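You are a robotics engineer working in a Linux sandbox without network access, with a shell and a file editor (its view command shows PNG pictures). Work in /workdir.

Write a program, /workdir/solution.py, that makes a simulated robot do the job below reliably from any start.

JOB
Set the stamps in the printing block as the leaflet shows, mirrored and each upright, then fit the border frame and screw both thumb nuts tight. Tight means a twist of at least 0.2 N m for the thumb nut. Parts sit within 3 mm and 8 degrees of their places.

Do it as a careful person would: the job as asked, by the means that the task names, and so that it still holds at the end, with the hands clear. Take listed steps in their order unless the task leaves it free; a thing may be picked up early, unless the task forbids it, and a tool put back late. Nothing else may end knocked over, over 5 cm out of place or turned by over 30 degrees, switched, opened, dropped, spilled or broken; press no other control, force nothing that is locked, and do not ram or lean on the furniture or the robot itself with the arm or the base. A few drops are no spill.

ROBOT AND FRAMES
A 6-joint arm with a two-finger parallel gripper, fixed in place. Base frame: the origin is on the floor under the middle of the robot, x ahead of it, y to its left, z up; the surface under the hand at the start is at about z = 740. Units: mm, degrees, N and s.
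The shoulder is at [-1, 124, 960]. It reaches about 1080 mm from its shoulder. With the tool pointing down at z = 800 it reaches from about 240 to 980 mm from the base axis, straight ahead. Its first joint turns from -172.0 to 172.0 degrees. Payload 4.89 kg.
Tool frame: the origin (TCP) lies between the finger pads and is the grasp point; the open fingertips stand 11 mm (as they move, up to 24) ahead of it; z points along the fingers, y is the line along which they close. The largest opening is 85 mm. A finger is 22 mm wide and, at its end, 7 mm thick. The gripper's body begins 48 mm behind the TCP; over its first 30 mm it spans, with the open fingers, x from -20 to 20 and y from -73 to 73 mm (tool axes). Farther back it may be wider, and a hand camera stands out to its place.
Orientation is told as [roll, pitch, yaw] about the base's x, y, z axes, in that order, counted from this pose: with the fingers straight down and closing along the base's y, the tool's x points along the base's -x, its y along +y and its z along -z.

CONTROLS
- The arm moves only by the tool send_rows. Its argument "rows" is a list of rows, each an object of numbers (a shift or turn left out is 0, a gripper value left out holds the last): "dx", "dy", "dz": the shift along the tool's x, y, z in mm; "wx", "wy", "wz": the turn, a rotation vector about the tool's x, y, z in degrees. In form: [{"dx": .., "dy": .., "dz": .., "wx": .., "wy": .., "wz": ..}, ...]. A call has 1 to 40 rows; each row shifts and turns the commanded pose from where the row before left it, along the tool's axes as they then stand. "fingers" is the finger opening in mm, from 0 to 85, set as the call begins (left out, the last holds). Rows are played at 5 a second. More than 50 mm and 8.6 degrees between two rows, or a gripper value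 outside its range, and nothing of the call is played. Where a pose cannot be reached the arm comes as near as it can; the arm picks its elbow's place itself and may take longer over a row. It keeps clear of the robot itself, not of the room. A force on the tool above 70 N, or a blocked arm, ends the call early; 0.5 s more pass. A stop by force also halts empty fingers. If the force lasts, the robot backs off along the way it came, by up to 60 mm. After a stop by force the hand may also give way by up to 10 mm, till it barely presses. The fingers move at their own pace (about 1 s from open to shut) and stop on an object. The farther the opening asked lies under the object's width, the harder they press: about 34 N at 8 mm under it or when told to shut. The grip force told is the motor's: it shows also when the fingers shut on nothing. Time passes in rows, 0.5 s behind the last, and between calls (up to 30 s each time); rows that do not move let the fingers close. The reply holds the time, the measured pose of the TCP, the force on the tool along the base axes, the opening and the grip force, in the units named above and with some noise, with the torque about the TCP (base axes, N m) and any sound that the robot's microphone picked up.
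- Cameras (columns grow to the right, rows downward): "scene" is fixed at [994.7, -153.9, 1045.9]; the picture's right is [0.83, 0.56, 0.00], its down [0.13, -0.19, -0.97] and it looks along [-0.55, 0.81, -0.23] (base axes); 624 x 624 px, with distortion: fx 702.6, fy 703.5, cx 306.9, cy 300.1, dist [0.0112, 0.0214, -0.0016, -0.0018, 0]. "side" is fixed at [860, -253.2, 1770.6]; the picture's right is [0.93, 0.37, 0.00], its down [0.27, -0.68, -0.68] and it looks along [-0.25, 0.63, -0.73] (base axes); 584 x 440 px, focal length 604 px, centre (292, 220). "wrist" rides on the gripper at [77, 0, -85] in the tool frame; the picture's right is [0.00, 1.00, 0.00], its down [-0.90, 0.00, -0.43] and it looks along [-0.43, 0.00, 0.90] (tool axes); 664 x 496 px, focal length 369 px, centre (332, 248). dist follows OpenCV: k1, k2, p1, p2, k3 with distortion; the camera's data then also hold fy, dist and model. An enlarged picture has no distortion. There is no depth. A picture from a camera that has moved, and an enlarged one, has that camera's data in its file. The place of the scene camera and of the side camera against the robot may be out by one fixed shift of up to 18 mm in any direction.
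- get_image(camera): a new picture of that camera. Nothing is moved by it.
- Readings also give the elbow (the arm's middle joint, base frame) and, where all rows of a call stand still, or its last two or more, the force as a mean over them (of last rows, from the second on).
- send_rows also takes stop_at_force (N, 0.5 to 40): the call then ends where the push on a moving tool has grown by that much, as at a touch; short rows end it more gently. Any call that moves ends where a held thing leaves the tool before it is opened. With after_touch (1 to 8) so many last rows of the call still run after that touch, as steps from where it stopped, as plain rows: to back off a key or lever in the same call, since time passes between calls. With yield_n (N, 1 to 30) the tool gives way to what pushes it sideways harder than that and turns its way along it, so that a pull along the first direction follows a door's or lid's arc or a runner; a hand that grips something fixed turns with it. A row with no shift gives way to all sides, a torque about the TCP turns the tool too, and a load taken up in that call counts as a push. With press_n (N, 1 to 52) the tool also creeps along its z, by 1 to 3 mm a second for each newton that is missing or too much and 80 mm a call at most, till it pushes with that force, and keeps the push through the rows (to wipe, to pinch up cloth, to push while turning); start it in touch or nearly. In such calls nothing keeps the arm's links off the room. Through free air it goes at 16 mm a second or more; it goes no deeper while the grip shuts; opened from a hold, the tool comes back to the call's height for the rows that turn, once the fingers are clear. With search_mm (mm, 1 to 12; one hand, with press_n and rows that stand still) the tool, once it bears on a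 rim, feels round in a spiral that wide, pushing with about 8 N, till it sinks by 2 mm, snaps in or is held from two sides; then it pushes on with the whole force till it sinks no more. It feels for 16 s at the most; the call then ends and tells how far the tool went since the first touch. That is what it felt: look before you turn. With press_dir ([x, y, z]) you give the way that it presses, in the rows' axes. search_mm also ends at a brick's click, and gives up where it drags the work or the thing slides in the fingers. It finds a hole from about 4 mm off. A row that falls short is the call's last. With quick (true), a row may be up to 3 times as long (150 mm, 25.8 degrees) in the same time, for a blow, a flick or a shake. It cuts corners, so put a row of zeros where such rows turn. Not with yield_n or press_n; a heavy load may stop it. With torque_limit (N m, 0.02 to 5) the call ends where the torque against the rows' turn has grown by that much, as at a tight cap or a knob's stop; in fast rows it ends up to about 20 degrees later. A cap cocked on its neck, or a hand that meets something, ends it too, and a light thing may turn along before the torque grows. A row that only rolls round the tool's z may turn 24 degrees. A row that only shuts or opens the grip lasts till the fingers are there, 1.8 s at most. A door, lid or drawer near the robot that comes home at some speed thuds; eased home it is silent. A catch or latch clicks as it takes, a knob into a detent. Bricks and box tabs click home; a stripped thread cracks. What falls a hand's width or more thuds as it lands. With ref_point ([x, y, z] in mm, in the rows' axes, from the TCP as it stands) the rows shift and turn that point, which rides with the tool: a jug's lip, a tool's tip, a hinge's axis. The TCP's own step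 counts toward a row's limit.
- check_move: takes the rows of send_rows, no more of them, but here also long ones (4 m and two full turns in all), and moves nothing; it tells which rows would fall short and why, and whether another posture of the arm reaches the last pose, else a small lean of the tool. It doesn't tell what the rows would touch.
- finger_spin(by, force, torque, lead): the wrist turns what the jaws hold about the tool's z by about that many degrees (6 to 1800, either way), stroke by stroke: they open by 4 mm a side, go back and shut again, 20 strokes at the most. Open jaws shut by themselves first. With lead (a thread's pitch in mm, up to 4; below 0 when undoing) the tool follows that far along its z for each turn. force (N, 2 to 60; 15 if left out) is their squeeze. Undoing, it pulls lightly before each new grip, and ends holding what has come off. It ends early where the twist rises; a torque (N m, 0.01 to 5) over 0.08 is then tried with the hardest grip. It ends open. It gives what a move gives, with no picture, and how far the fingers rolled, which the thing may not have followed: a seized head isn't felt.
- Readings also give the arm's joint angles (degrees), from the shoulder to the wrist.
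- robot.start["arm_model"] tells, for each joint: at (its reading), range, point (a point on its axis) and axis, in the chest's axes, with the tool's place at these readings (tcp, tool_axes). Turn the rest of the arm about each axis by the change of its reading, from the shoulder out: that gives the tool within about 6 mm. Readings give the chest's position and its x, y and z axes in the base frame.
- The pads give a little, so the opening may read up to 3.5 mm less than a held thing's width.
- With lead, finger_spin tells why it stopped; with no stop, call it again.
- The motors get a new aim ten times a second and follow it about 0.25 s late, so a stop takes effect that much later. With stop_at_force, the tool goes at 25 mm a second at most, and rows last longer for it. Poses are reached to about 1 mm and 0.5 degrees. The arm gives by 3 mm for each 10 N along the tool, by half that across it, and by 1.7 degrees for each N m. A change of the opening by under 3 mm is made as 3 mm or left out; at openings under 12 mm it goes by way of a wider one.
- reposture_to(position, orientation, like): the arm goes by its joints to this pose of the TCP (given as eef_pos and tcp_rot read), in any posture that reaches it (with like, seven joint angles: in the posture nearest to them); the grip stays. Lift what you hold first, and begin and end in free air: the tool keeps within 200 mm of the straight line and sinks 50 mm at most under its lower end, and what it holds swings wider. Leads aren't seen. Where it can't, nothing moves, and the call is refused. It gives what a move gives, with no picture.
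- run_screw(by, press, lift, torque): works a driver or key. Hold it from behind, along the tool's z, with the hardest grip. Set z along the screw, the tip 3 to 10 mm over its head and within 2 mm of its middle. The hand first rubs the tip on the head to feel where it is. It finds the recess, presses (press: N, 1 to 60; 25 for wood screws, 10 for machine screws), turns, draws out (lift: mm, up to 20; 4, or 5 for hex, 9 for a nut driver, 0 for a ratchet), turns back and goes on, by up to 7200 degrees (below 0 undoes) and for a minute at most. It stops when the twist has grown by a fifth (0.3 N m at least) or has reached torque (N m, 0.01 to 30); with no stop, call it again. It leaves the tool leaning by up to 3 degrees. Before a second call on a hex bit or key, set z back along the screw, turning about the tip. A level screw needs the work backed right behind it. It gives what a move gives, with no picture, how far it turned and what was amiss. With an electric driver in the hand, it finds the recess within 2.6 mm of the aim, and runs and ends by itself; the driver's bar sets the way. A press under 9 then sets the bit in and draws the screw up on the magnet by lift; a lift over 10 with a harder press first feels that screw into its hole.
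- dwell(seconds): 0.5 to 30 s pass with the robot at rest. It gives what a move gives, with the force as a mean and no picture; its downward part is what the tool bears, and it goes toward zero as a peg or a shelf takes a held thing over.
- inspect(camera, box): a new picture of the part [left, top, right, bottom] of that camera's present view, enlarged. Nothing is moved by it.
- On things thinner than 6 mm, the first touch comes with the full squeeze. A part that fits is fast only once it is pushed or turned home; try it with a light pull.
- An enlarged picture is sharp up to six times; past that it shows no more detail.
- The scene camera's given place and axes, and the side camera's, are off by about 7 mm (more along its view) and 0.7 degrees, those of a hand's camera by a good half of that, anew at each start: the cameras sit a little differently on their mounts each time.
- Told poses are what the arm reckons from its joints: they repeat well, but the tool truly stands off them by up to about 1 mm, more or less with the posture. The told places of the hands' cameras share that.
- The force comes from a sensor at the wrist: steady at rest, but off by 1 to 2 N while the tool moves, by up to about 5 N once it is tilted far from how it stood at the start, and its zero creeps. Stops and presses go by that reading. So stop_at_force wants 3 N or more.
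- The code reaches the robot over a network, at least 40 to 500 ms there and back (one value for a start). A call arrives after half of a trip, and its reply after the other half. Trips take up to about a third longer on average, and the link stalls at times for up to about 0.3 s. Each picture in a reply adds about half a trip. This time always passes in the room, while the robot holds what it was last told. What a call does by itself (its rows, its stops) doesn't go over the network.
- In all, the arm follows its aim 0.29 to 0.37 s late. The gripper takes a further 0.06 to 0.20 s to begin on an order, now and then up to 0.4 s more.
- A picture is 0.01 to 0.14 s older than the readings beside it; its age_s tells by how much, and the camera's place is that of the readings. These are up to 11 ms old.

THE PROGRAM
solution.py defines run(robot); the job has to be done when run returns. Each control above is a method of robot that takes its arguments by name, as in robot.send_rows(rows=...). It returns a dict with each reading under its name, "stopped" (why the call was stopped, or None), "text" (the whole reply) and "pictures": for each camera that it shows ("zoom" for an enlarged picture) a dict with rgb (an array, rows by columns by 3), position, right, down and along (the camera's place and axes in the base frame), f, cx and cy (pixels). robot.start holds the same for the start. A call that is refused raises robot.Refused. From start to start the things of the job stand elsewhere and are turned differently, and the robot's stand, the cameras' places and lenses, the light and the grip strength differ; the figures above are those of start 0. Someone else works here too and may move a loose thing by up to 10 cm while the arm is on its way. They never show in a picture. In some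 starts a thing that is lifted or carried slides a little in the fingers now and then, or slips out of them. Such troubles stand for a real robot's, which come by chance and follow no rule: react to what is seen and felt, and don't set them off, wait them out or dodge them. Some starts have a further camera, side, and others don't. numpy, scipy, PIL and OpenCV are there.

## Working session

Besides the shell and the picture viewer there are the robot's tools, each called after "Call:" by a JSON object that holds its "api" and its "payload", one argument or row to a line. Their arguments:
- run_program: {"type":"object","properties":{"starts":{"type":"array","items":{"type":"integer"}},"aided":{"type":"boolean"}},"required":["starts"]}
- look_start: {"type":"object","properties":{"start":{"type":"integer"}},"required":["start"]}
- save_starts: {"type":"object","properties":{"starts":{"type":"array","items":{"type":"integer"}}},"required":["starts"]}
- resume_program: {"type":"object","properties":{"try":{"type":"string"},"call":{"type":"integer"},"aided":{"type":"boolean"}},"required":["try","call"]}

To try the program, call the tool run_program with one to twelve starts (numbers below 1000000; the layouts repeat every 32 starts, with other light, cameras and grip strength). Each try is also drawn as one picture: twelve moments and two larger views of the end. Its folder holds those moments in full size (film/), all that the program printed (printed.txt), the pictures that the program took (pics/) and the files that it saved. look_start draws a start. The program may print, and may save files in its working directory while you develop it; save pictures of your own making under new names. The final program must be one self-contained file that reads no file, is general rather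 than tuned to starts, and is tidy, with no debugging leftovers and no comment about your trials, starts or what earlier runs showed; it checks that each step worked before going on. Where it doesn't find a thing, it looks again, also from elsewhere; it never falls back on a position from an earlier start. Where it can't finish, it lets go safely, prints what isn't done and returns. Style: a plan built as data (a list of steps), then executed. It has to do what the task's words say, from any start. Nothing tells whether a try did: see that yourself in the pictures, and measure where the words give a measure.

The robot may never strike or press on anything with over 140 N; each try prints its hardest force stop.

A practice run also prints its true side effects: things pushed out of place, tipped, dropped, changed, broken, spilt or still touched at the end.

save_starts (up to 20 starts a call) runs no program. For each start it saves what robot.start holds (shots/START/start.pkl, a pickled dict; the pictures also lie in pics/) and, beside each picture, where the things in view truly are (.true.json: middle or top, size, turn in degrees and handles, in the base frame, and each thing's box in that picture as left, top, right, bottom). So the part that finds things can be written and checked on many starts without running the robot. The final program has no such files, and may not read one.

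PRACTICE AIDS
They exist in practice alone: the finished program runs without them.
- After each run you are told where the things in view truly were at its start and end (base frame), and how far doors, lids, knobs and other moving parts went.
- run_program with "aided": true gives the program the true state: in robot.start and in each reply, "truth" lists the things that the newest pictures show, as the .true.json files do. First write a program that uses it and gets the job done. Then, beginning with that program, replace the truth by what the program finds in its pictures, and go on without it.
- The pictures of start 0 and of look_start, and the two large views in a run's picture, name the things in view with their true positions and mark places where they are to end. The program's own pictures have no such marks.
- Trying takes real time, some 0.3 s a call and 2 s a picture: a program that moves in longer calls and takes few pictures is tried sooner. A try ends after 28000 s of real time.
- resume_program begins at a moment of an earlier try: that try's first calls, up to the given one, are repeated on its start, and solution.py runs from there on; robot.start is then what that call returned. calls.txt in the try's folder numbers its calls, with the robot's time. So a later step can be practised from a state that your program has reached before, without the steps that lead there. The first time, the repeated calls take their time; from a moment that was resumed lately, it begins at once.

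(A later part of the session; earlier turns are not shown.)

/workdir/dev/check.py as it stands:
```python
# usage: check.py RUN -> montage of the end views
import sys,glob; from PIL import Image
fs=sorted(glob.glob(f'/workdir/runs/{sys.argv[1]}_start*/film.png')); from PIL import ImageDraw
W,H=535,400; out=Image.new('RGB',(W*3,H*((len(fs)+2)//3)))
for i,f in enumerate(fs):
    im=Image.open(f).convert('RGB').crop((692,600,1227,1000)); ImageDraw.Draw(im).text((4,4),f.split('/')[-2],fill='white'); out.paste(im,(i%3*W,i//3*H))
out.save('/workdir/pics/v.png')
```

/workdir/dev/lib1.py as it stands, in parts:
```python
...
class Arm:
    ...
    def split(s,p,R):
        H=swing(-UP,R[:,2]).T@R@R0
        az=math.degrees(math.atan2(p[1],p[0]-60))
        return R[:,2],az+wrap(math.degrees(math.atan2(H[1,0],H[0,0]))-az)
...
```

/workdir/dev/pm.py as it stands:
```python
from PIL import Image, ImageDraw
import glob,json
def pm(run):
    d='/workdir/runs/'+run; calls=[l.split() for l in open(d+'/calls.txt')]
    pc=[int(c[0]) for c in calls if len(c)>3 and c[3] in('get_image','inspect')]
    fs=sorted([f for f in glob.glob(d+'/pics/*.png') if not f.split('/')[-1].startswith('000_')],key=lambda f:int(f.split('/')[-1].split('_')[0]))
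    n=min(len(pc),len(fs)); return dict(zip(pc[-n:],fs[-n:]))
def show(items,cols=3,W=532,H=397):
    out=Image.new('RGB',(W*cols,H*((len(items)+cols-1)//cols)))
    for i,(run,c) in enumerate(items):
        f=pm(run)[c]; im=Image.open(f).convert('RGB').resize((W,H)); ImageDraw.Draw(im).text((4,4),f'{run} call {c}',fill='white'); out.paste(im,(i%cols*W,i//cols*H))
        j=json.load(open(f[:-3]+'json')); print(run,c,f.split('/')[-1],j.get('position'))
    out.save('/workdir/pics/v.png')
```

```bash
cd /workdir; cp solution.py dev/final_v4.py; df -h /workdir | tail -1
```

```text
/dev/vda        252G   11G   71G  13% /
```

Call:
{"api": "run_program", "payload": {
  "starts": [114,128,129,130,132,135,137,141,146,151,153,156],
  "aided": false
}}

```text
start 114: the program ran to its end; ended at 1667 s after 969 calls; force stops 0; side effects: none; picture: runs/029_start114/film.png
truly, at the start (base frame, mm): printing block middle [227.0, 495.0, 758.0], turned 44.0 degrees; letter y stamp middle [677.0, 485.0, 761.0], turned 29.0 degrees; letter o stamp middle [189.0, 795.0, 761.0], turned 49.0 degrees; letter u stamp middle [669.0, 311.0, 749.0], turned 130.0 degrees; flower stamp middle [129.0, 677.0, 761.0], turned 55.0 degrees; letter a stamp middle [322.0, 781.0, 761.0], turned -136.0 degrees; letter r stamp middle [699.0, 422.0, 761.0], turned -101.0 degrees; letter e stamp middle [646.0, 552.0, 761.0], turned -60.0 degrees; letter i stamp middle [554.0, 318.0, 761.0], turned 131.0 degrees; letter n stamp middle [589.0, 376.0, 761.0], turned 92.0 degrees; letter v stamp middle [212.0, 658.0, 761.0], turned -77.0 degrees; letter i stamp middle [155.0, 609.0, 753.0], turned 115.0 degrees; letter t stamp middle [298.0, 843.0, 761.0], turned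 98.0 degrees; letter e stamp middle [177.0, 860.0, 753.0], turned -133.0 degrees; letter d stamp middle [635.0, 470.0, 761.0], turned 95.0 degrees; border frame middle [461.0, 631.0, 756.0], turned -45.0 degrees
truly, at the end (base frame, mm): printing block middle [227.0, 494.0, 758.0], turned 44.0 degrees; letter y stamp middle [260.0, 553.0, 766.0], turned 44.0 degrees; letter o stamp middle [244.0, 538.0, 765.0], turned -136.0 degrees; letter u stamp middle [229.0, 523.0, 764.0], turned 44.0 degrees; flower stamp middle [213.0, 509.0, 763.0], turned 134.0 degrees; letter a stamp middle [198.0, 493.0, 763.0], turned 44.0 degrees; letter r stamp middle [182.0, 478.0, 762.0], turned 44.0 degrees; letter e stamp middle [210.0, 450.0, 762.0], turned 44.0 degrees; letter i stamp middle [287.0, 524.0, 765.0], turned 44.0 degrees; letter n stamp middle [272.0, 509.0, 765.0], turned 44.0 degrees; letter v stamp middle [256.0, 494.0, 764.0], turned 44.0 degrees; letter i stamp middle [241.0, 479.0, 763.0], turned 43.0 degrees; letter t stamp middle [226.0, 465.0, 762.0], turned 44.0 degrees; letter e stamp middle [166.0, 464.0, 761.0], turned 43.0 degrees; letter d stamp middle [194.0, 434.0, 761.0], turned 44.0 degrees; border frame middle [228.0, 494.0, 768.0], turned -136.0 degrees
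The nut bears a twist of 0.41 N m.
The nut bears a twist of 0.38 N m.
All steps are done.

start 128: the program ran to its end; ended at 2059 s after 1219 calls; force stops 0; side effects: none; picture: runs/029_start128/film.png
truly, at the start (base frame, mm): printing block middle [496.0, 525.0, 761.0], turned -45.0 degrees; letter y stamp middle [797.0, 312.0, 753.0], turned -46.0 degrees; letter o stamp middle [316.0, 612.0, 761.0], turned 84.0 degrees; letter u stamp middle [747.0, 286.0, 761.0], turned 134.0 degrees; flower stamp middle [377.0, 689.0, 761.0], turned 148.0 degrees; letter a stamp middle [471.0, 744.0, 761.0], turned -93.0 degrees; letter r stamp middle [687.0, 445.0, 761.0], turned -34.0 degrees; letter e stamp middle [616.0, 545.0, 761.0], turned 15.0 degrees; letter i stamp middle [853.0, 410.0, 761.0], turned 71.0 degrees; letter n stamp middle [709.0, 375.0, 761.0], turned 124.0 degrees; letter v stamp middle [382.0, 888.0, 761.0], turned -124.0 degrees; letter i stamp middle [312.0, 779.0, 761.0], turned 59.0 degrees; letter t stamp middle [224.0, 788.0, 749.0], turned -139.0 degrees; letter e stamp middle [263.0, 623.0, 749.0], turned 137.0 degrees; letter d stamp middle [749.0, 457.0, 761.0], turned 57.0 degrees; border frame middle [632.0, 669.0, 756.0], turned 133.0 degrees
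truly, at the end (base frame, mm): printing block middle [496.0, 524.0, 761.0], turned -45.0 degrees; letter y stamp middle [556.0, 493.0, 767.0], turned -45.0 degrees; letter o stamp middle [541.0, 508.0, 767.0], turned -45.0 degrees; letter u stamp middle [526.0, 523.0, 767.0], turned -45.0 degrees; flower stamp middle [511.0, 539.0, 767.0], turned -45.0 degrees; letter a stamp middle [495.0, 553.0, 767.0], turned -45.0 degrees; letter r stamp middle [480.0, 569.0, 767.0], turned -45.0 degrees; letter e stamp middle [465.0, 585.0, 767.0], turned -45.0 degrees; letter i stamp middle [527.0, 464.0, 767.0], turned 135.0 degrees; letter n stamp middle [512.0, 480.0, 767.0], turned -45.0 degrees; letter v stamp middle [497.0, 495.0, 767.0], turned -45.0 degrees; letter i stamp middle [482.0, 510.0, 767.0], turned 135.0 degrees; letter t stamp middle [466.0, 525.0, 767.0], turned -45.0 degrees; letter e stamp middle [451.0, 541.0, 767.0], turned -45.0 degrees; letter d stamp middle [436.0, 556.0, 767.0], turned -45.0 degrees; border frame middle [497.0, 523.0, 771.0], turned 135.0 degrees
screw the left thumb nut tight: the hand stopped on its way (stopped in row 14: the held thing left the tool; the commanded pose is now the measured one)
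The nut bears a twist of 0.27 N m.
The nut bears a twist of 0.26 N m.
All steps are done.

start 129: the program ran to its end; ended at 1758 s after 1004 calls; force stops 0; side effects: none; picture: runs/029_start129/film.png
truly, at the start (base frame, mm): printing block middle [403.0, 419.0, 759.0], turned -5.0 degrees; letter y stamp middle [877.0, 367.0, 749.0], turned 177.0 degrees; letter o stamp middle [231.0, 708.0, 761.0], turned -42.0 degrees; letter u stamp middle [679.0, 354.0, 761.0], turned -44.0 degrees; flower stamp middle [418.0, 799.0, 761.0], turned 78.0 degrees; letter a stamp middle [463.0, 708.0, 761.0], turned -9.0 degrees; letter r stamp middle [750.0, 417.0, 761.0], turned -18.0 degrees; letter e stamp middle [655.0, 445.0, 761.0], turned -52.0 degrees; letter i stamp middle [633.0, 375.0, 761.0], turned -36.0 degrees; letter n stamp middle [734.0, 218.0, 749.0], turned 11.0 degrees; letter v stamp middle [325.0, 661.0, 761.0], turned -127.0 degrees; letter i stamp middle [242.0, 611.0, 761.0], turned 78.0 degrees; letter t stamp middle [269.0, 741.0, 761.0], turned -131.0 degrees; letter e stamp middle [287.0, 644.0, 761.0], turned 164.0 degrees; letter d stamp middle [752.0, 271.0, 761.0], turned -56.0 degrees; border frame middle [576.0, 586.0, 756.0], turned -45.0 degrees
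truly, at the end (base frame, mm): printing block middle [402.0, 418.0, 759.0], turned -5.0 degrees; letter y stamp middle [469.0, 433.0, 767.0], turned -5.0 degrees; letter o stamp middle [447.0, 435.0, 766.0], turned 175.0 degrees; letter u stamp middle [425.0, 437.0, 766.0], turned -4.0 degrees; flower stamp middle [404.0, 438.0, 765.0], turned 175.0 degrees; letter a stamp middle [382.0, 440.0, 764.0], turned -5.0 degrees; letter r stamp middle [360.0, 442.0, 763.0], turned -5.0 degrees; letter e stamp middle [357.0, 402.0, 762.0], turned -5.0 degrees; letter i stamp middle [400.0, 398.0, 764.0], turned -5.0 degrees; letter n stamp middle [444.0, 395.0, 765.0], turned -4.0 degrees; letter v stamp middle [422.0, 396.0, 764.0], turned -5.0 degrees; letter i stamp middle [465.0, 393.0, 766.0], turned 175.0 degrees; letter t stamp middle [378.0, 400.0, 763.0], turned -5.0 degrees; letter e stamp middle [339.0, 444.0, 763.0], turned -3.0 degrees; letter d stamp middle [336.0, 404.0, 762.0], turned -5.0 degrees; border frame middle [402.0, 418.0, 769.0], turned -5.0 degrees
The nut bears a twist of 0.33 N m.
The nut bears a twist of 0.32 N m.
All steps are done.

start 130: the program ran to its end; ended at 2076 s after 1104 calls; force stops 0; side effects: none; picture: runs/029_start130/film.png
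truly, at the start (base frame, mm): printing block middle [392.0, 466.0, 757.0], turned -39.0 degrees; letter y stamp middle [827.0, 410.0, 761.0], turned -139.0 degrees; letter o stamp middle [264.0, 712.0, 761.0], turned -93.0 degrees; letter u stamp middle [874.0, 388.0, 753.0], turned 120.0 degrees; flower stamp middle [259.0, 822.0, 749.0], turned 25.0 degrees; letter a stamp middle [476.0, 729.0, 761.0], turned -44.0 degrees; letter r stamp middle [723.0, 359.0, 761.0], turned 113.0 degrees; letter e stamp middle [761.0, 592.0, 761.0], turned -71.0 degrees; letter i stamp middle [812.0, 363.0, 761.0], turned -128.0 degrees; letter n stamp middle [733.0, 290.0, 761.0], turned 68.0 degrees; letter v stamp middle [425.0, 791.0, 761.0], turned 97.0 degrees; letter i stamp middle [224.0, 745.0, 761.0], turned -143.0 degrees; letter t stamp middle [198.0, 680.0, 749.0], turned 153.0 degrees; letter e stamp middle [336.0, 738.0, 761.0], turned -168.0 degrees; letter d stamp middle [864.0, 440.0, 761.0], turned -176.0 degrees; border frame middle [610.0, 565.0, 756.0], turned 151.0 degrees
truly, at the end (base frame, mm): printing block middle [391.0, 464.0, 757.0], turned -40.0 degrees; letter y stamp middle [452.0, 438.0, 765.0], turned -39.0 degrees; letter o stamp middle [436.0, 452.0, 765.0], turned -40.0 degrees; letter u stamp middle [420.0, 466.0, 765.0], turned -40.0 degrees; flower stamp middle [402.0, 479.0, 764.0], turned 50.0 degrees; letter a stamp middle [386.0, 493.0, 764.0], turned -39.0 degrees; letter r stamp middle [370.0, 506.0, 764.0], turned -40.0 degrees; letter e stamp middle [353.0, 520.0, 763.0], turned -40.0 degrees; letter i stamp middle [378.0, 449.0, 762.0], turned -40.0 degrees; letter n stamp middle [411.0, 421.0, 763.0], turned -39.0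 degrees; letter v stamp middle [394.0, 435.0, 762.0], turned -40.0 degrees; letter i stamp middle [428.0, 407.0, 763.0], turned -40.0 degrees; letter t stamp middle [361.0, 462.0, 762.0], turned -39.0 degrees; letter e stamp middle [344.0, 476.0, 762.0], turned -39.0 degrees; letter d stamp middle [327.0, 490.0, 761.0], turned -39.0 degrees; border frame middle [389.0, 464.0, 768.0], turned 140.0 degrees
set the stamp E in row 1, pocket 1: the stamp is no longer where it was
The nut bears a twist of 0.41 N m.
The nut bears a twist of 0.43 N m.
All steps are done.

start 132: the program ran to its end; ended at 1503 s after 870 calls; force stops 0; side effects: none; picture: runs/029_start132/film.png
truly, at the start (base frame, mm): printing block middle [475.0, 367.0, 759.0], turned -150.0 degrees; letter y stamp middle [843.0, 378.0, 761.0], turned -28.0 degrees; letter o stamp middle [351.0, 577.0, 761.0], turned -58.0 degrees; letter u stamp middle [652.0, 334.0, 761.0], turned -119.0 degrees; flower stamp middle [422.0, 636.0, 761.0], turned 141.0 degrees; letter a stamp middle [500.0, 712.0, 761.0], turned 123.0 degrees; letter r stamp middle [778.0, 222.0, 753.0], turned 137.0 degrees; letter e stamp middle [748.0, 395.0, 761.0], turned 173.0 degrees; letter i stamp middle [747.0, 313.0, 761.0], turned -42.0 degrees; letter n stamp middle [706.0, 253.0, 761.0], turned -63.0 degrees; letter v stamp middle [256.0, 728.0, 753.0], turned 163.0 degrees; letter i stamp middle [326.0, 657.0, 761.0], turned -41.0 degrees; letter t stamp middle [247.0, 660.0, 761.0], turned 138.0 degrees; letter e stamp middle [439.0, 804.0, 761.0], turned -79.0 degrees; letter d stamp middle [799.0, 324.0, 761.0], turned -1.0 degrees; border frame middle [602.0, 560.0, 756.0], turned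 -45.0 degrees
truly, at the end (base frame, mm): printing block middle [475.0, 366.0, 759.0], turned -150.0 degrees; letter y stamp middle [429.0, 316.0, 762.0], turned -150.0 degrees; letter o stamp middle [447.0, 326.0, 762.0], turned -150.0 degrees; letter u stamp middle [466.0, 338.0, 763.0], turned -150.0 degrees; flower stamp middle [485.0, 348.0, 764.0], turned -150.0 degrees; letter a stamp middle [503.0, 359.0, 765.0], turned -150.0 degrees; letter r stamp middle [522.0, 369.0, 766.0], turned -150.0 degrees; letter e stamp middle [541.0, 380.0, 767.0], turned -150.0 degrees; letter i stamp middle [465.0, 382.0, 765.0], turned -150.0 degrees; letter n stamp middle [427.0, 361.0, 763.0], turned -150.0 degrees; letter v stamp middle [446.0, 372.0, 764.0], turned -150.0 degrees; letter i stamp middle [408.0, 350.0, 762.0], turned -150.0 degrees; letter t stamp middle [483.0, 394.0, 765.0], turned -150.0 degrees; letter e stamp middle [502.0, 405.0, 766.0], turned -150.0 degrees; letter d stamp middle [520.0, 416.0, 767.0], turned -150.0 degrees; border frame middle [475.0, 365.0, 769.0], turned -150.0 degrees
The nut bears a twist of 0.44 N m.
The nut bears a twist of 0.45 N m.
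All steps are done.

start 135: the program ran to its end; ended at 2090 s after 1059 calls; force stops 0; side effects: none; picture: runs/029_start135/film.png
truly, at the start (base frame, mm): printing block middle [461.0, 419.0, 761.0], turned -45.0 degrees; letter y stamp middle [748.0, 187.0, 749.0], turned -175.0 degrees; letter o stamp middle [316.0, 788.0, 753.0], turned -50.0 degrees; letter u stamp middle [478.0, 281.0, 753.0], turned -114.0 degrees; flower stamp middle [361.0, 706.0, 761.0], turned 75.0 degrees; letter a stamp middle [421.0, 632.0, 761.0], turned -116.0 degrees; letter r stamp middle [760.0, 312.0, 761.0], turned 169.0 degrees; letter e stamp middle [702.0, 517.0, 761.0], turned 21.0 degrees; letter i stamp middle [624.0, 264.0, 761.0], turned 27.0 degrees; letter n stamp middle [805.0, 346.0, 761.0], turned 29.0 degrees; letter v stamp middle [299.0, 499.0, 761.0], turned 6.0 degrees; letter i stamp middle [197.0, 600.0, 761.0], turned -132.0 degrees; letter t stamp middle [301.0, 704.0, 761.0], turned -44.0 degrees; letter e stamp middle [232.0, 569.0, 761.0], turned -46.0 degrees; letter d stamp middle [674.0, 196.0, 761.0], turned -149.0 degrees; border frame middle [589.0, 507.0, 756.0], turned 138.0 degrees
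truly, at the end (base frame, mm): printing block middle [461.0, 418.0, 761.0], turned -45.0 degrees; letter y stamp middle [520.0, 387.0, 767.0], turned -45.0 degrees; letter o stamp middle [505.0, 402.0, 767.0], turned -45.0 degrees; letter u stamp middle [490.0, 417.0, 767.0], turned -45.0 degrees; flower stamp middle [474.0, 432.0, 767.0], turned 135.0 degrees; letter a stamp middle [459.0, 447.0, 767.0], turned -46.0 degrees; letter r stamp middle [444.0, 463.0, 767.0], turned -45.0 degrees; letter e stamp middle [416.0, 435.0, 767.0], turned -45.0 degrees; letter i stamp middle [492.0, 358.0, 767.0], turned 135.0 degrees; letter n stamp middle [476.0, 374.0, 767.0], turned -45.0 degrees; letter v stamp middle [461.0, 389.0, 767.0], turned -45.0 degrees; letter i stamp middle [446.0, 404.0, 767.0], turned -45.0 degrees; letter t stamp middle [430.0, 419.0, 767.0], turned -45.0 degrees; letter e stamp middle [429.0, 478.0, 767.0], turned -45.0 degrees; letter d stamp middle [400.0, 449.0, 767.0], turned -45.0 degrees; border frame middle [460.0, 418.0, 771.0], turned 135.0 degrees
fit the border frame: the frame doesn't sit in its place
fit the border frame: there is no room to take the frame
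The nut bears a twist of 0.37 N m.
The nut bears a twist of 0.38 N m.
All steps are done.

start 137: the program ran to its end; ended at 2497 s after 1119 calls; force stops 0; side effects: none; picture: runs/029_start137/film.png
truly, at the start (base frame, mm): printing block middle [567.0, 525.0, 761.0], turned -45.0 degrees; letter y stamp middle [944.0, 415.0, 761.0], turned -136.0 degrees; letter o stamp middle [483.0, 678.0, 761.0], turned -153.0 degrees; letter u stamp middle [912.0, 360.0, 753.0], turned 48.0 degrees; flower stamp middle [512.0, 801.0, 761.0], turned 101.0 degrees; letter a stamp middle [527.0, 738.0, 761.0], turned 141.0 degrees; letter r stamp middle [757.0, 359.0, 761.0], turned 29.0 degrees; letter e stamp middle [792.0, 491.0, 761.0], turned -59.0 degrees; letter i stamp middle [812.0, 369.0, 761.0], turned -176.0 degrees; letter n stamp middle [805.0, 287.0, 761.0], turned -159.0 degrees; letter v stamp middle [385.0, 622.0, 761.0], turned -29.0 degrees; letter i stamp middle [379.0, 721.0, 761.0], turned -2.0 degrees; letter t stamp middle [370.0, 860.0, 749.0], turned -102.0 degrees; letter e stamp middle [336.0, 735.0, 761.0], turned -115.0 degrees; letter d stamp middle [866.0, 486.0, 761.0], turned -131.0 degrees; border frame middle [673.0, 631.0, 756.0], turned -45.0 degrees
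truly, at the end (base frame, mm): printing block middle [566.0, 524.0, 761.0], turned -45.0 degrees; letter y stamp middle [626.0, 492.0, 767.0], turned -45.0 degrees; letter o stamp middle [611.0, 507.0, 767.0], turned -45.0 degrees; letter u stamp middle [596.0, 523.0, 767.0], turned -45.0 degrees; flower stamp middle [580.0, 537.0, 767.0], turned -45.0 degrees; letter a stamp middle [565.0, 553.0, 767.0], turned -45.0 degrees; letter r stamp middle [550.0, 568.0, 767.0], turned -45.0 degrees; letter e stamp middle [521.0, 541.0, 767.0], turned -45.0 degrees; letter i stamp middle [598.0, 464.0, 767.0], turned -45.0 degrees; letter n stamp middle [583.0, 479.0, 767.0], turned -45.0 degrees; letter v stamp middle [567.0, 494.0, 767.0], turned -45.0 degrees; letter i stamp middle [552.0, 509.0, 767.0], turned 135.0 degrees; letter t stamp middle [537.0, 525.0, 767.0], turned -45.0 degrees; letter e stamp middle [535.0, 583.0, 767.0], turned -45.0 degrees; letter d stamp middle [506.0, 556.0, 767.0], turned -45.0 degrees; border frame middle [566.0, 525.0, 771.0], turned 135.0 degrees
The nut bears a twist of 0.39 N m.
The nut bears a twist of 0.44 N m.
All steps are done.

start 141: the program ran to its end; ended at 1739 s after 1028 calls; force stops 0; side effects: none; picture: runs/029_start141/film.png
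truly, at the start (base frame, mm): printing block middle [349.0, 502.0, 759.0], turned 41.0 degrees; letter y stamp middle [512.0, 434.0, 761.0], turned 54.0 degrees; letter o stamp middle [216.0, 769.0, 761.0], turned -174.0 degrees; letter u stamp middle [734.0, 444.0, 761.0], turned 36.0 degrees; flower stamp middle [273.0, 714.0, 761.0], turned 107.0 degrees; letter a stamp middle [506.0, 788.0, 761.0], turned 122.0 degrees; letter r stamp middle [665.0, 323.0, 761.0], turned 137.0 degrees; letter e stamp middle [586.0, 716.0, 761.0], turned -169.0 degrees; letter i stamp middle [634.0, 298.0, 761.0], turned -6.0 degrees; letter n stamp middle [793.0, 428.0, 761.0], turned -151.0 degrees; letter v stamp middle [248.0, 588.0, 753.0], turned -136.0 degrees; letter i stamp middle [189.0, 649.0, 753.0], turned 45.0 degrees; letter t stamp middle [203.0, 817.0, 753.0], turned -133.0 degrees; letter e stamp middle [245.0, 827.0, 761.0], turned 73.0 degrees; letter d stamp middle [778.0, 349.0, 749.0], turned -156.0 degrees; border frame middle [532.0, 631.0, 756.0], turned -45.0 degrees
truly, at the end (base frame, mm): printing block middle [348.0, 500.0, 759.0], turned 40.0 degrees; letter y stamp middle [385.0, 557.0, 768.0], turned 40.0 degrees; letter o stamp middle [368.0, 544.0, 767.0], turned 40.0 degrees; letter u stamp middle [351.0, 529.0, 766.0], turned 40.0 degrees; flower stamp middle [335.0, 515.0, 765.0], turned 40.0 degrees; letter a stamp middle [318.0, 501.0, 764.0], turned 40.0 degrees; letter r stamp middle [302.0, 488.0, 763.0], turned 40.0 degrees; letter e stamp middle [328.0, 457.0, 763.0], turned 40.0 degrees; letter i stamp middle [361.0, 485.0, 765.0], turned -140.0 degrees; letter n stamp middle [394.0, 512.0, 766.0], turned 40.0 degrees;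 letter v stamp middle [377.0, 499.0, 765.0], turned 40.0 degrees; letter i stamp middle [411.0, 527.0, 767.0], turned 40.0 degrees; letter t stamp middle [345.0, 471.0, 764.0], turned 41.0 degrees; letter e stamp middle [285.0, 474.0, 762.0], turned 40.0 degrees; letter d stamp middle [312.0, 443.0, 762.0], turned 40.0 degrees; border frame middle [348.0, 500.0, 769.0], turned -140.0 degrees
The nut bears a twist of 0.40 N m.
The nut bears a twist of 0.42 N m.
All steps are done.

start 146: the program ran to its end; ended at 1767 s after 953 calls; force stops 0; side effects: none; picture: runs/029_start146/film.png
truly, at the start (base frame, mm): printing block middle [227.0, 495.0, 758.0], turned 44.0 degrees; letter y stamp middle [677.0, 485.0, 761.0], turned 29.0 degrees; letter o stamp middle [189.0, 795.0, 761.0], turned 49.0 degrees; letter u stamp middle [669.0, 311.0, 749.0], turned 130.0 degrees; flower stamp middle [129.0, 677.0, 761.0], turned 55.0 degrees; letter a stamp middle [322.0, 781.0, 761.0], turned -136.0 degrees; letter r stamp middle [699.0, 422.0, 761.0], turned -101.0 degrees; letter e stamp middle [646.0, 552.0, 761.0], turned -60.0 degrees; letter i stamp middle [554.0, 318.0, 761.0], turned 131.0 degrees; letter n stamp middle [589.0, 376.0, 761.0], turned 92.0 degrees; letter v stamp middle [212.0, 658.0, 761.0], turned -77.0 degrees; letter i stamp middle [155.0, 609.0, 753.0], turned 115.0 degrees; letter t stamp middle [298.0, 843.0, 761.0], turned 98.0 degrees; letter e stamp middle [177.0, 860.0, 753.0], turned -133.0 degrees; letter d stamp middle [635.0, 470.0, 761.0], turned 95.0 degrees; border frame middle [461.0, 631.0, 756.0], turned -45.0 degrees
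truly, at the end (base frame, mm): printing block middle [227.0, 494.0, 757.0], turned 44.0 degrees; letter y stamp middle [259.0, 553.0, 765.0], turned 44.0 degrees; letter o stamp middle [244.0, 538.0, 765.0], turned -136.0 degrees; letter u stamp middle [228.0, 524.0, 764.0], turned 44.0 degrees; flower stamp middle [213.0, 508.0, 763.0], turned -46.0 degrees; letter a stamp middle [197.0, 493.0, 762.0], turned 44.0 degrees; letter r stamp middle [181.0, 479.0, 762.0], turned 44.0 degrees; letter e stamp middle [209.0, 449.0, 762.0], turned 44.0 degrees; letter i stamp middle [288.0, 524.0, 765.0], turned 44.0 degrees; letter n stamp middle [272.0, 509.0, 765.0], turned 44.0 degrees; letter v stamp middle [256.0, 494.0, 764.0], turned 44.0 degrees; letter i stamp middle [240.0, 479.0, 763.0], turned 43.0 degrees; letter t stamp middle [225.0, 465.0, 762.0], turned 45.0 degrees; letter e stamp middle [165.0, 464.0, 761.0], turned 44.0 degrees; letter d stamp middle [194.0, 435.0, 761.0], turned 44.0 degrees; border frame middle [227.0, 494.0, 768.0], turned -136.0 degrees
set the stamp R in row 1, pocket 2: the fingers didn't close properly on the stamp
The nut bears a twist of 0.40 N m.
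The nut bears a twist of 0.41 N m.
All steps are done.

start 151: the program ran to its end; ended at 1666 s after 981 calls; force stops 0; side effects: none; picture: runs/029_start151/film.png
truly, at the start (base frame, mm): printing block middle [395.0, 377.0, 759.0], turned 25.0 degrees; letter y stamp middle [639.0, 319.0, 761.0], turned 100.0 degrees; letter o stamp middle [333.0, 684.0, 761.0], turned -112.0 degrees; letter u stamp middle [713.0, 211.0, 749.0], turned 25.0 degrees; flower stamp middle [328.0, 730.0, 761.0], turned 32.0 degrees; letter a stamp middle [545.0, 678.0, 761.0], turned 23.0 degrees; letter r stamp middle [731.0, 267.0, 761.0], turned 171.0 degrees; letter e stamp middle [653.0, 397.0, 761.0], turned 49.0 degrees; letter i stamp middle [668.0, 258.0, 761.0], turned -106.0 degrees; letter n stamp middle [689.0, 327.0, 761.0], turned -19.0 degrees; letter v stamp middle [202.0, 588.0, 761.0], turned 81.0 degrees; letter i stamp middle [316.0, 770.0, 761.0], turned 10.0 degrees; letter t stamp middle [147.0, 598.0, 749.0], turned 102.0 degrees; letter e stamp middle [223.0, 733.0, 761.0], turned 140.0 degrees; letter d stamp middle [729.0, 405.0, 761.0], turned 138.0 degrees; border frame middle [532.0, 560.0, 756.0], turned -45.0 degrees
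truly, at the end (base frame, mm): printing block middle [394.0, 375.0, 759.0], turned 24.0 degrees; letter y stamp middle [445.0, 420.0, 767.0], turned 24.0 degrees; letter o stamp middle [425.0, 410.0, 766.0], turned -156.0 degrees; letter u stamp middle [406.0, 402.0, 766.0], turned 25.0 degrees; flower stamp middle [386.0, 392.0, 765.0], turned 115.0 degrees; letter a stamp middle [366.0, 384.0, 764.0], turned 24.0 degrees; letter r stamp middle [347.0, 375.0, 763.0], turned 25.0 degrees; letter e stamp middle [326.0, 366.0, 762.0], turned 24.0 degrees; letter i stamp middle [462.0, 383.0, 767.0], turned -156.0 degrees; letter n stamp middle [442.0, 374.0, 766.0], turned 25.0 degrees; letter v stamp middle [422.0, 365.0, 765.0], turned 24.0 degrees; letter i stamp middle [402.0, 356.0, 764.0], turned 24.0 degrees; letter t stamp middle [383.0, 347.0, 763.0], turned 25.0 degrees; letter e stamp middle [364.0, 338.0, 762.0], turned 25.0 degrees; letter d stamp middle [343.0, 329.0, 762.0], turned 25.0 degrees; border frame middle [395.0, 375.0, 769.0], turned 25.0 degrees
The nut bears a twist of 0.36 N m.
The nut bears a twist of 0.41 N m.
All steps are done.

start 153: the program ran to its end; ended at 1607 s after 922 calls; force stops 0; side effects: none; picture: runs/029_start153/film.png
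truly, at the start (base frame, mm): printing block middle [430.0, 391.0, 758.0], turned -103.0 degrees; letter y stamp middle [844.0, 354.0, 761.0], turned 107.0 degrees; letter o stamp middle [272.0, 600.0, 761.0], turned -85.0 degrees; letter u stamp middle [690.0, 269.0, 761.0], turned 158.0 degrees; flower stamp middle [225.0, 676.0, 761.0], turned 145.0 degrees; letter a stamp middle [484.0, 694.0, 761.0], turned -18.0 degrees; letter r stamp middle [716.0, 231.0, 761.0], turned 41.0 degrees; letter e stamp middle [693.0, 585.0, 761.0], turned -65.0 degrees; letter i stamp middle [745.0, 211.0, 761.0], turned -79.0 degrees; letter n stamp middle [639.0, 296.0, 761.0], turned -34.0 degrees; letter v stamp middle [317.0, 550.0, 761.0], turned -89.0 degrees; letter i stamp middle [370.0, 783.0, 761.0], turned 60.0 degrees; letter t stamp middle [433.0, 718.0, 761.0], turned -150.0 degrees; letter e stamp middle [385.0, 578.0, 761.0], turned -81.0 degrees; letter d stamp middle [764.0, 343.0, 761.0], turned 70.0 degrees; border frame middle [602.0, 560.0, 756.0], turned -45.0 degrees
truly, at the end (base frame, mm): printing block middle [430.0, 390.0, 758.0], turned -103.0 degrees; letter y stamp middle [434.0, 322.0, 762.0], turned -103.0 degrees; letter o stamp middle [440.0, 343.0, 763.0], turned 77.0 degrees; letter u stamp middle [445.0, 364.0, 764.0], turned -103.0 degrees; flower stamp middle [450.0, 385.0, 764.0], turned 77.0 degrees; letter a stamp middle [454.0, 406.0, 765.0], turned -104.0 degrees; letter r stamp middle [459.0, 428.0, 766.0], turned -103.0 degrees; letter e stamp middle [420.0, 436.0, 765.0], turned -103.0 degrees; letter i stamp middle [395.0, 331.0, 761.0], turned -103.0 degrees; letter n stamp middle [400.0, 352.0, 762.0], turned -103.0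 degrees; letter v stamp middle [405.0, 373.0, 763.0], turned -103.0 degrees; letter i stamp middle [410.0, 394.0, 764.0], turned 77.0 degrees; letter t stamp middle [415.0, 415.0, 764.0], turned -103.0 degrees; letter e stamp middle [463.0, 448.0, 766.0], turned -103.0 degrees; letter d stamp middle [424.0, 457.0, 766.0], turned -103.0 degrees; border frame middle [430.0, 391.0, 768.0], turned 76.0 degrees
The nut bears a twist of 0.44 N m.
The nut bears a twist of 0.38 N m.
All steps are done.

start 156: the program ran to its end; ended at 1988 s after 1070 calls; force stops 0; side effects: none; picture: runs/029_start156/film.png
truly, at the start (base frame, mm): printing block middle [449.0, 339.0, 758.0], turned 68.0 degrees; letter y stamp middle [668.0, 373.0, 761.0], turned 19.0 degrees; letter o stamp middle [355.0, 728.0, 761.0], turned 85.0 degrees; letter u stamp middle [937.0, 291.0, 749.0], turned 59.0 degrees; flower stamp middle [324.0, 590.0, 761.0], turned 0.0 degrees; letter a stamp middle [474.0, 641.0, 761.0], turned 76.0 degrees; letter r stamp middle [894.0, 332.0, 761.0], turned 120.0 degrees; letter e stamp middle [766.0, 361.0, 761.0], turned -150.0 degrees; letter i stamp middle [750.0, 189.0, 761.0], turned -11.0 degrees; letter n stamp middle [811.0, 160.0, 749.0], turned -40.0 degrees; letter v stamp middle [327.0, 686.0, 761.0], turned -163.0 degrees; letter i stamp middle [413.0, 764.0, 761.0], turned -112.0 degrees; letter t stamp middle [445.0, 586.0, 761.0], turned -160.0 degrees; letter e stamp middle [277.0, 532.0, 749.0], turned -25.0 degrees; letter d stamp middle [751.0, 242.0, 761.0], turned 86.0 degrees; border frame middle [648.0, 545.0, 756.0], turned -48.0 degrees
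truly, at the end (base frame, mm): printing block middle [449.0, 338.0, 758.0], turned 67.0 degrees; letter y stamp middle [455.0, 406.0, 765.0], turned 68.0 degrees; letter o stamp middle [447.0, 385.0, 765.0], turned 67.0 degrees; letter u stamp middle [439.0, 366.0, 764.0], turned 67.0 degrees; flower stamp middle [430.0, 346.0, 763.0], turned 157.0 degrees; letter a stamp middle [422.0, 326.0, 762.0], turned 67.0 degrees; letter r stamp middle [414.0, 306.0, 762.0], turned 67.0 degrees; letter e stamp middle [405.0, 286.0, 761.0], turned 67.0 degrees; letter i stamp middle [468.0, 330.0, 764.0], turned 68.0 degrees; letter n stamp middle [484.0, 370.0, 765.0], turned 67.0 degrees; letter v stamp middle [476.0, 350.0, 764.0], turned 67.0 degrees; letter i stamp middle [492.0, 390.0, 766.0], turned 67.0 degrees; letter t stamp middle [459.0, 310.0, 763.0], turned 67.0 degrees; letter e stamp middle [451.0, 290.0, 762.0], turned 67.0 degrees; letter d stamp middle [442.0, 270.0, 761.0], turned 67.0 degrees; border frame middle [449.0, 338.0, 768.0], turned 68.0 degrees
The nut bears a twist of 0.31 N m.
The nut bears a twist of 0.33 N m.
All steps are done.
```

```bash
cd /workdir; diff solution.py dev/final_v4.py && diff solution.py runs/029_start156/solution.py && echo same; cd dev; python3 - <<'E'
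s=open('m25.py').read()
D='''D={
114:((227,495,44),(227,494,44),[(260,553,44),(244,538,-136),(229,523,44),(213,509,134),(198,493,44),(182,478,44),(210,450,44),(287,524,44),(272,509,44),(256,494,44),(241,479,43),(226,465,44),(166,464,43),(194,434,44)],(228,494,-136)),
128:((496,525,-45),(496,524,-45),[(556,493,-45),(541,508,-45),(526,523,-45),(511,539,-45),(495,553,-45),(480,569,-45),(465,585,-45),(527,464,135),(512,480,-45),(497,495,-45),(482,510,135),(466,525,-45),(451,541,-45),(436,556,-45)],(497,523,135)),
129:((403,419,-5),(402,418,-5),[(469,433,-5),(447,435,175),(425,437,-4),(404,438,175),(382,440,-5),(360,442,-5),(357,402,-5),(400,398,-5),(444,395,-4),(422,396,-5),(465,393,175),(378,400,-5),(339,444,-3),(336,404,-5)],(402,418,-5)),
130:((392,466,-39),(391,464,-40),[(452,438,-39),(436,452,-40),(420,466,-40),(402,479,50),(386,493,-39),(370,506,-40),(353,520,-40),(378,449,-40),(411,421,-39),(394,435,-40),(428,407,-40),(361,462,-39),(344,476,-39),(327,490,-39)],(389,464,140)),
132:((475,367,-150),(475,366,-150),[(429,316,-150),(447,326,-150),(466,338,-150),(485,348,-150),(503,359,-150),(522,369,-150),(541,380,-150),(465,382,-150),(427,361,-150),(446,372,-150),(408,350,-150),(483,394,-150),(502,405,-150),(520,416,-150)],(475,365,-150)),
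135:((461,419,-45),(461,418,-45),[(520,387,-45),(505,402,-45),(490,417,-45),(474,432,135),(459,447,-46),(444,463,-45),(416,435,-45),(492,358,135),(476,374,-45),(461,389,-45),(446,404,-45),(430,419,-45),(429,478,-45),(400,449,-45)],(460,418,135)),
137:((567,525,-45),(566,524,-45),[(626,492,-45),(611,507,-45),(596,523,-45),(580,537,-45),(565,553,-45),(550,568,-45),(521,541,-45),(598,464,-45),(583,479,-45),(567,494,-45),(552,509,135),(537,525,-45),(535,583,-45),(506,556,-45)],(566,525,135)),
141:((349,502,41),(348,500,40),[(385,557,40),(368,544,40),(351,529,40),(335,515,40),(318,501,40),(302,488,40),(328,457,40),(361,485,-140),(394,512,40),(377,499,40),(411,527,40),(345,471,41),(285,474,40),(312,443,40)],(348,500,-140)),
146:((227,495,44),(227,494,44),[(259,553,44),(244,538,-136),(228,524,44),(213,508,-46),(197,493,44),(181,479,44),(209,449,44),(288,524,44),(272,509,44),(256,494,44),(240,479,43),(225,465,45),(165,464,44),(194,435,44)],(227,494,-136)),
151:((395,377,25),(394,375,24),[(445,420,24),(425,410,-156),(406,402,25),(386,392,115),(366,384,24),(347,375,25),(326,366,24),(462,383,-156),(442,374,25),(422,365,24),(402,356,24),(383,347,25),(364,338,25),(343,329,25)],(395,375,25)),
153:((430,391,-103),(430,390,-103),[(434,322,-103),(440,343,77),(445,364,-103),(450,385,77),(454,406,-104),(459,428,-103),(420,436,-103),(395,331,-103),(400,352,-103),(405,373,-103),(410,394,77),(415,415,-103),(463,448,-103),(424,457,-103)],(430,391,76)),
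156:((449,339,68),(449,338,67),[(455,406,68),(447,385,67),(439,366,67),(430,346,157),(422,326,67),(414,306,67),(405,286,67),(468,330,68),(484,370,67),(476,350,67),(492,390,67),(459,310,67),(451,290,67),(442,270,67)],(449,338,68)),
}
'''
exec(s[:s.index('D={')]+D+s[s.index('sym='):])
E
python3 - <<'E'
from pm import *
import glob
items=[]
for d in sorted(glob.glob('/workdir/runs/029_*')):
    r=d.split('/')[-1]; M=pm(r); items+=[(r,c) for c in sorted(M)[-4:-2]]
import io,contextlib
with contextlib.redirect_stdout(io.StringIO()): show(items,cols=6,W=320,H=240)
E
cp ../pics/v.png ../pics/v1.png; python3 check.py 029; python3 - <<'E'
from pm import *
M=pm('029_start135'); print([c for c in M if M[c].endswith('wrist.png') and c>480])
E
grep -n -i "start [0-9]\|trial\|debug\|DEV\|open(\|truth\|TODO" ../solution.py
```

```text
same
114 you*are invited worst 0.8 mm 1 deg | frame 1.0 mm 0 deg | block moved 1 mm 0 deg
128 you*are invited worst 1.1 mm 0 deg | frame 1.4 mm 0 deg | block moved 1 mm 0 deg
129 you*are invited worst 1.1 mm 2 deg | frame 0.0 mm 0 deg | block moved 1 mm 0 deg
130 you*are invited worst 2.0 mm 1 deg | frame 2.0 mm 0 deg | block moved 2 mm -1 deg
132 you*are invited worst 1.4 mm 0 deg | frame 1.0 mm 0 deg | block moved 1 mm 0 deg
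135 you*are invited worst 1.5 mm 1 deg | frame 1.0 mm 0 deg | block moved 1 mm 0 deg
137 you*are invited worst 1.2 mm 0 deg | frame 1.0 mm 0 deg | block moved 1 mm 0 deg
141 you*are invited worst 0.9 mm 1 deg | frame 0.0 mm 0 deg | block moved 2 mm -1 deg
146 you*are invited worst 1.5 mm 1 deg | frame 0.0 mm 0 deg | block moved 1 mm 0 deg
151 you*are invited worst 1.7 mm 1 deg | frame 1.0 mm 1 deg | block moved 2 mm -1 deg
153 you*are invited worst 1.3 mm 1 deg | frame 1.0 mm 1 deg | block moved 1 mm 0 deg
156 you*are invited worst 1.0 mm 1 deg | frame 0.0 mm 1 deg | block moved 1 mm -1 deg
[498, 504, 511, 532, 538, 545, 569, 575, 581, 600, 604, 611, 619, 639, 643, 658, 710, 768, 791, 794, 806, 827, 832, 839, 843, 848, 850, 914, 943, 946, 956, 960, 968, 973, 1039, 1052]
926:    def is_open(self, points, margin):
1328:        within = self.room.is_open(grid.points(0), 170)
1394:        allowed, self.frame = self.room.is_open(grid.points(0), 110), None
```

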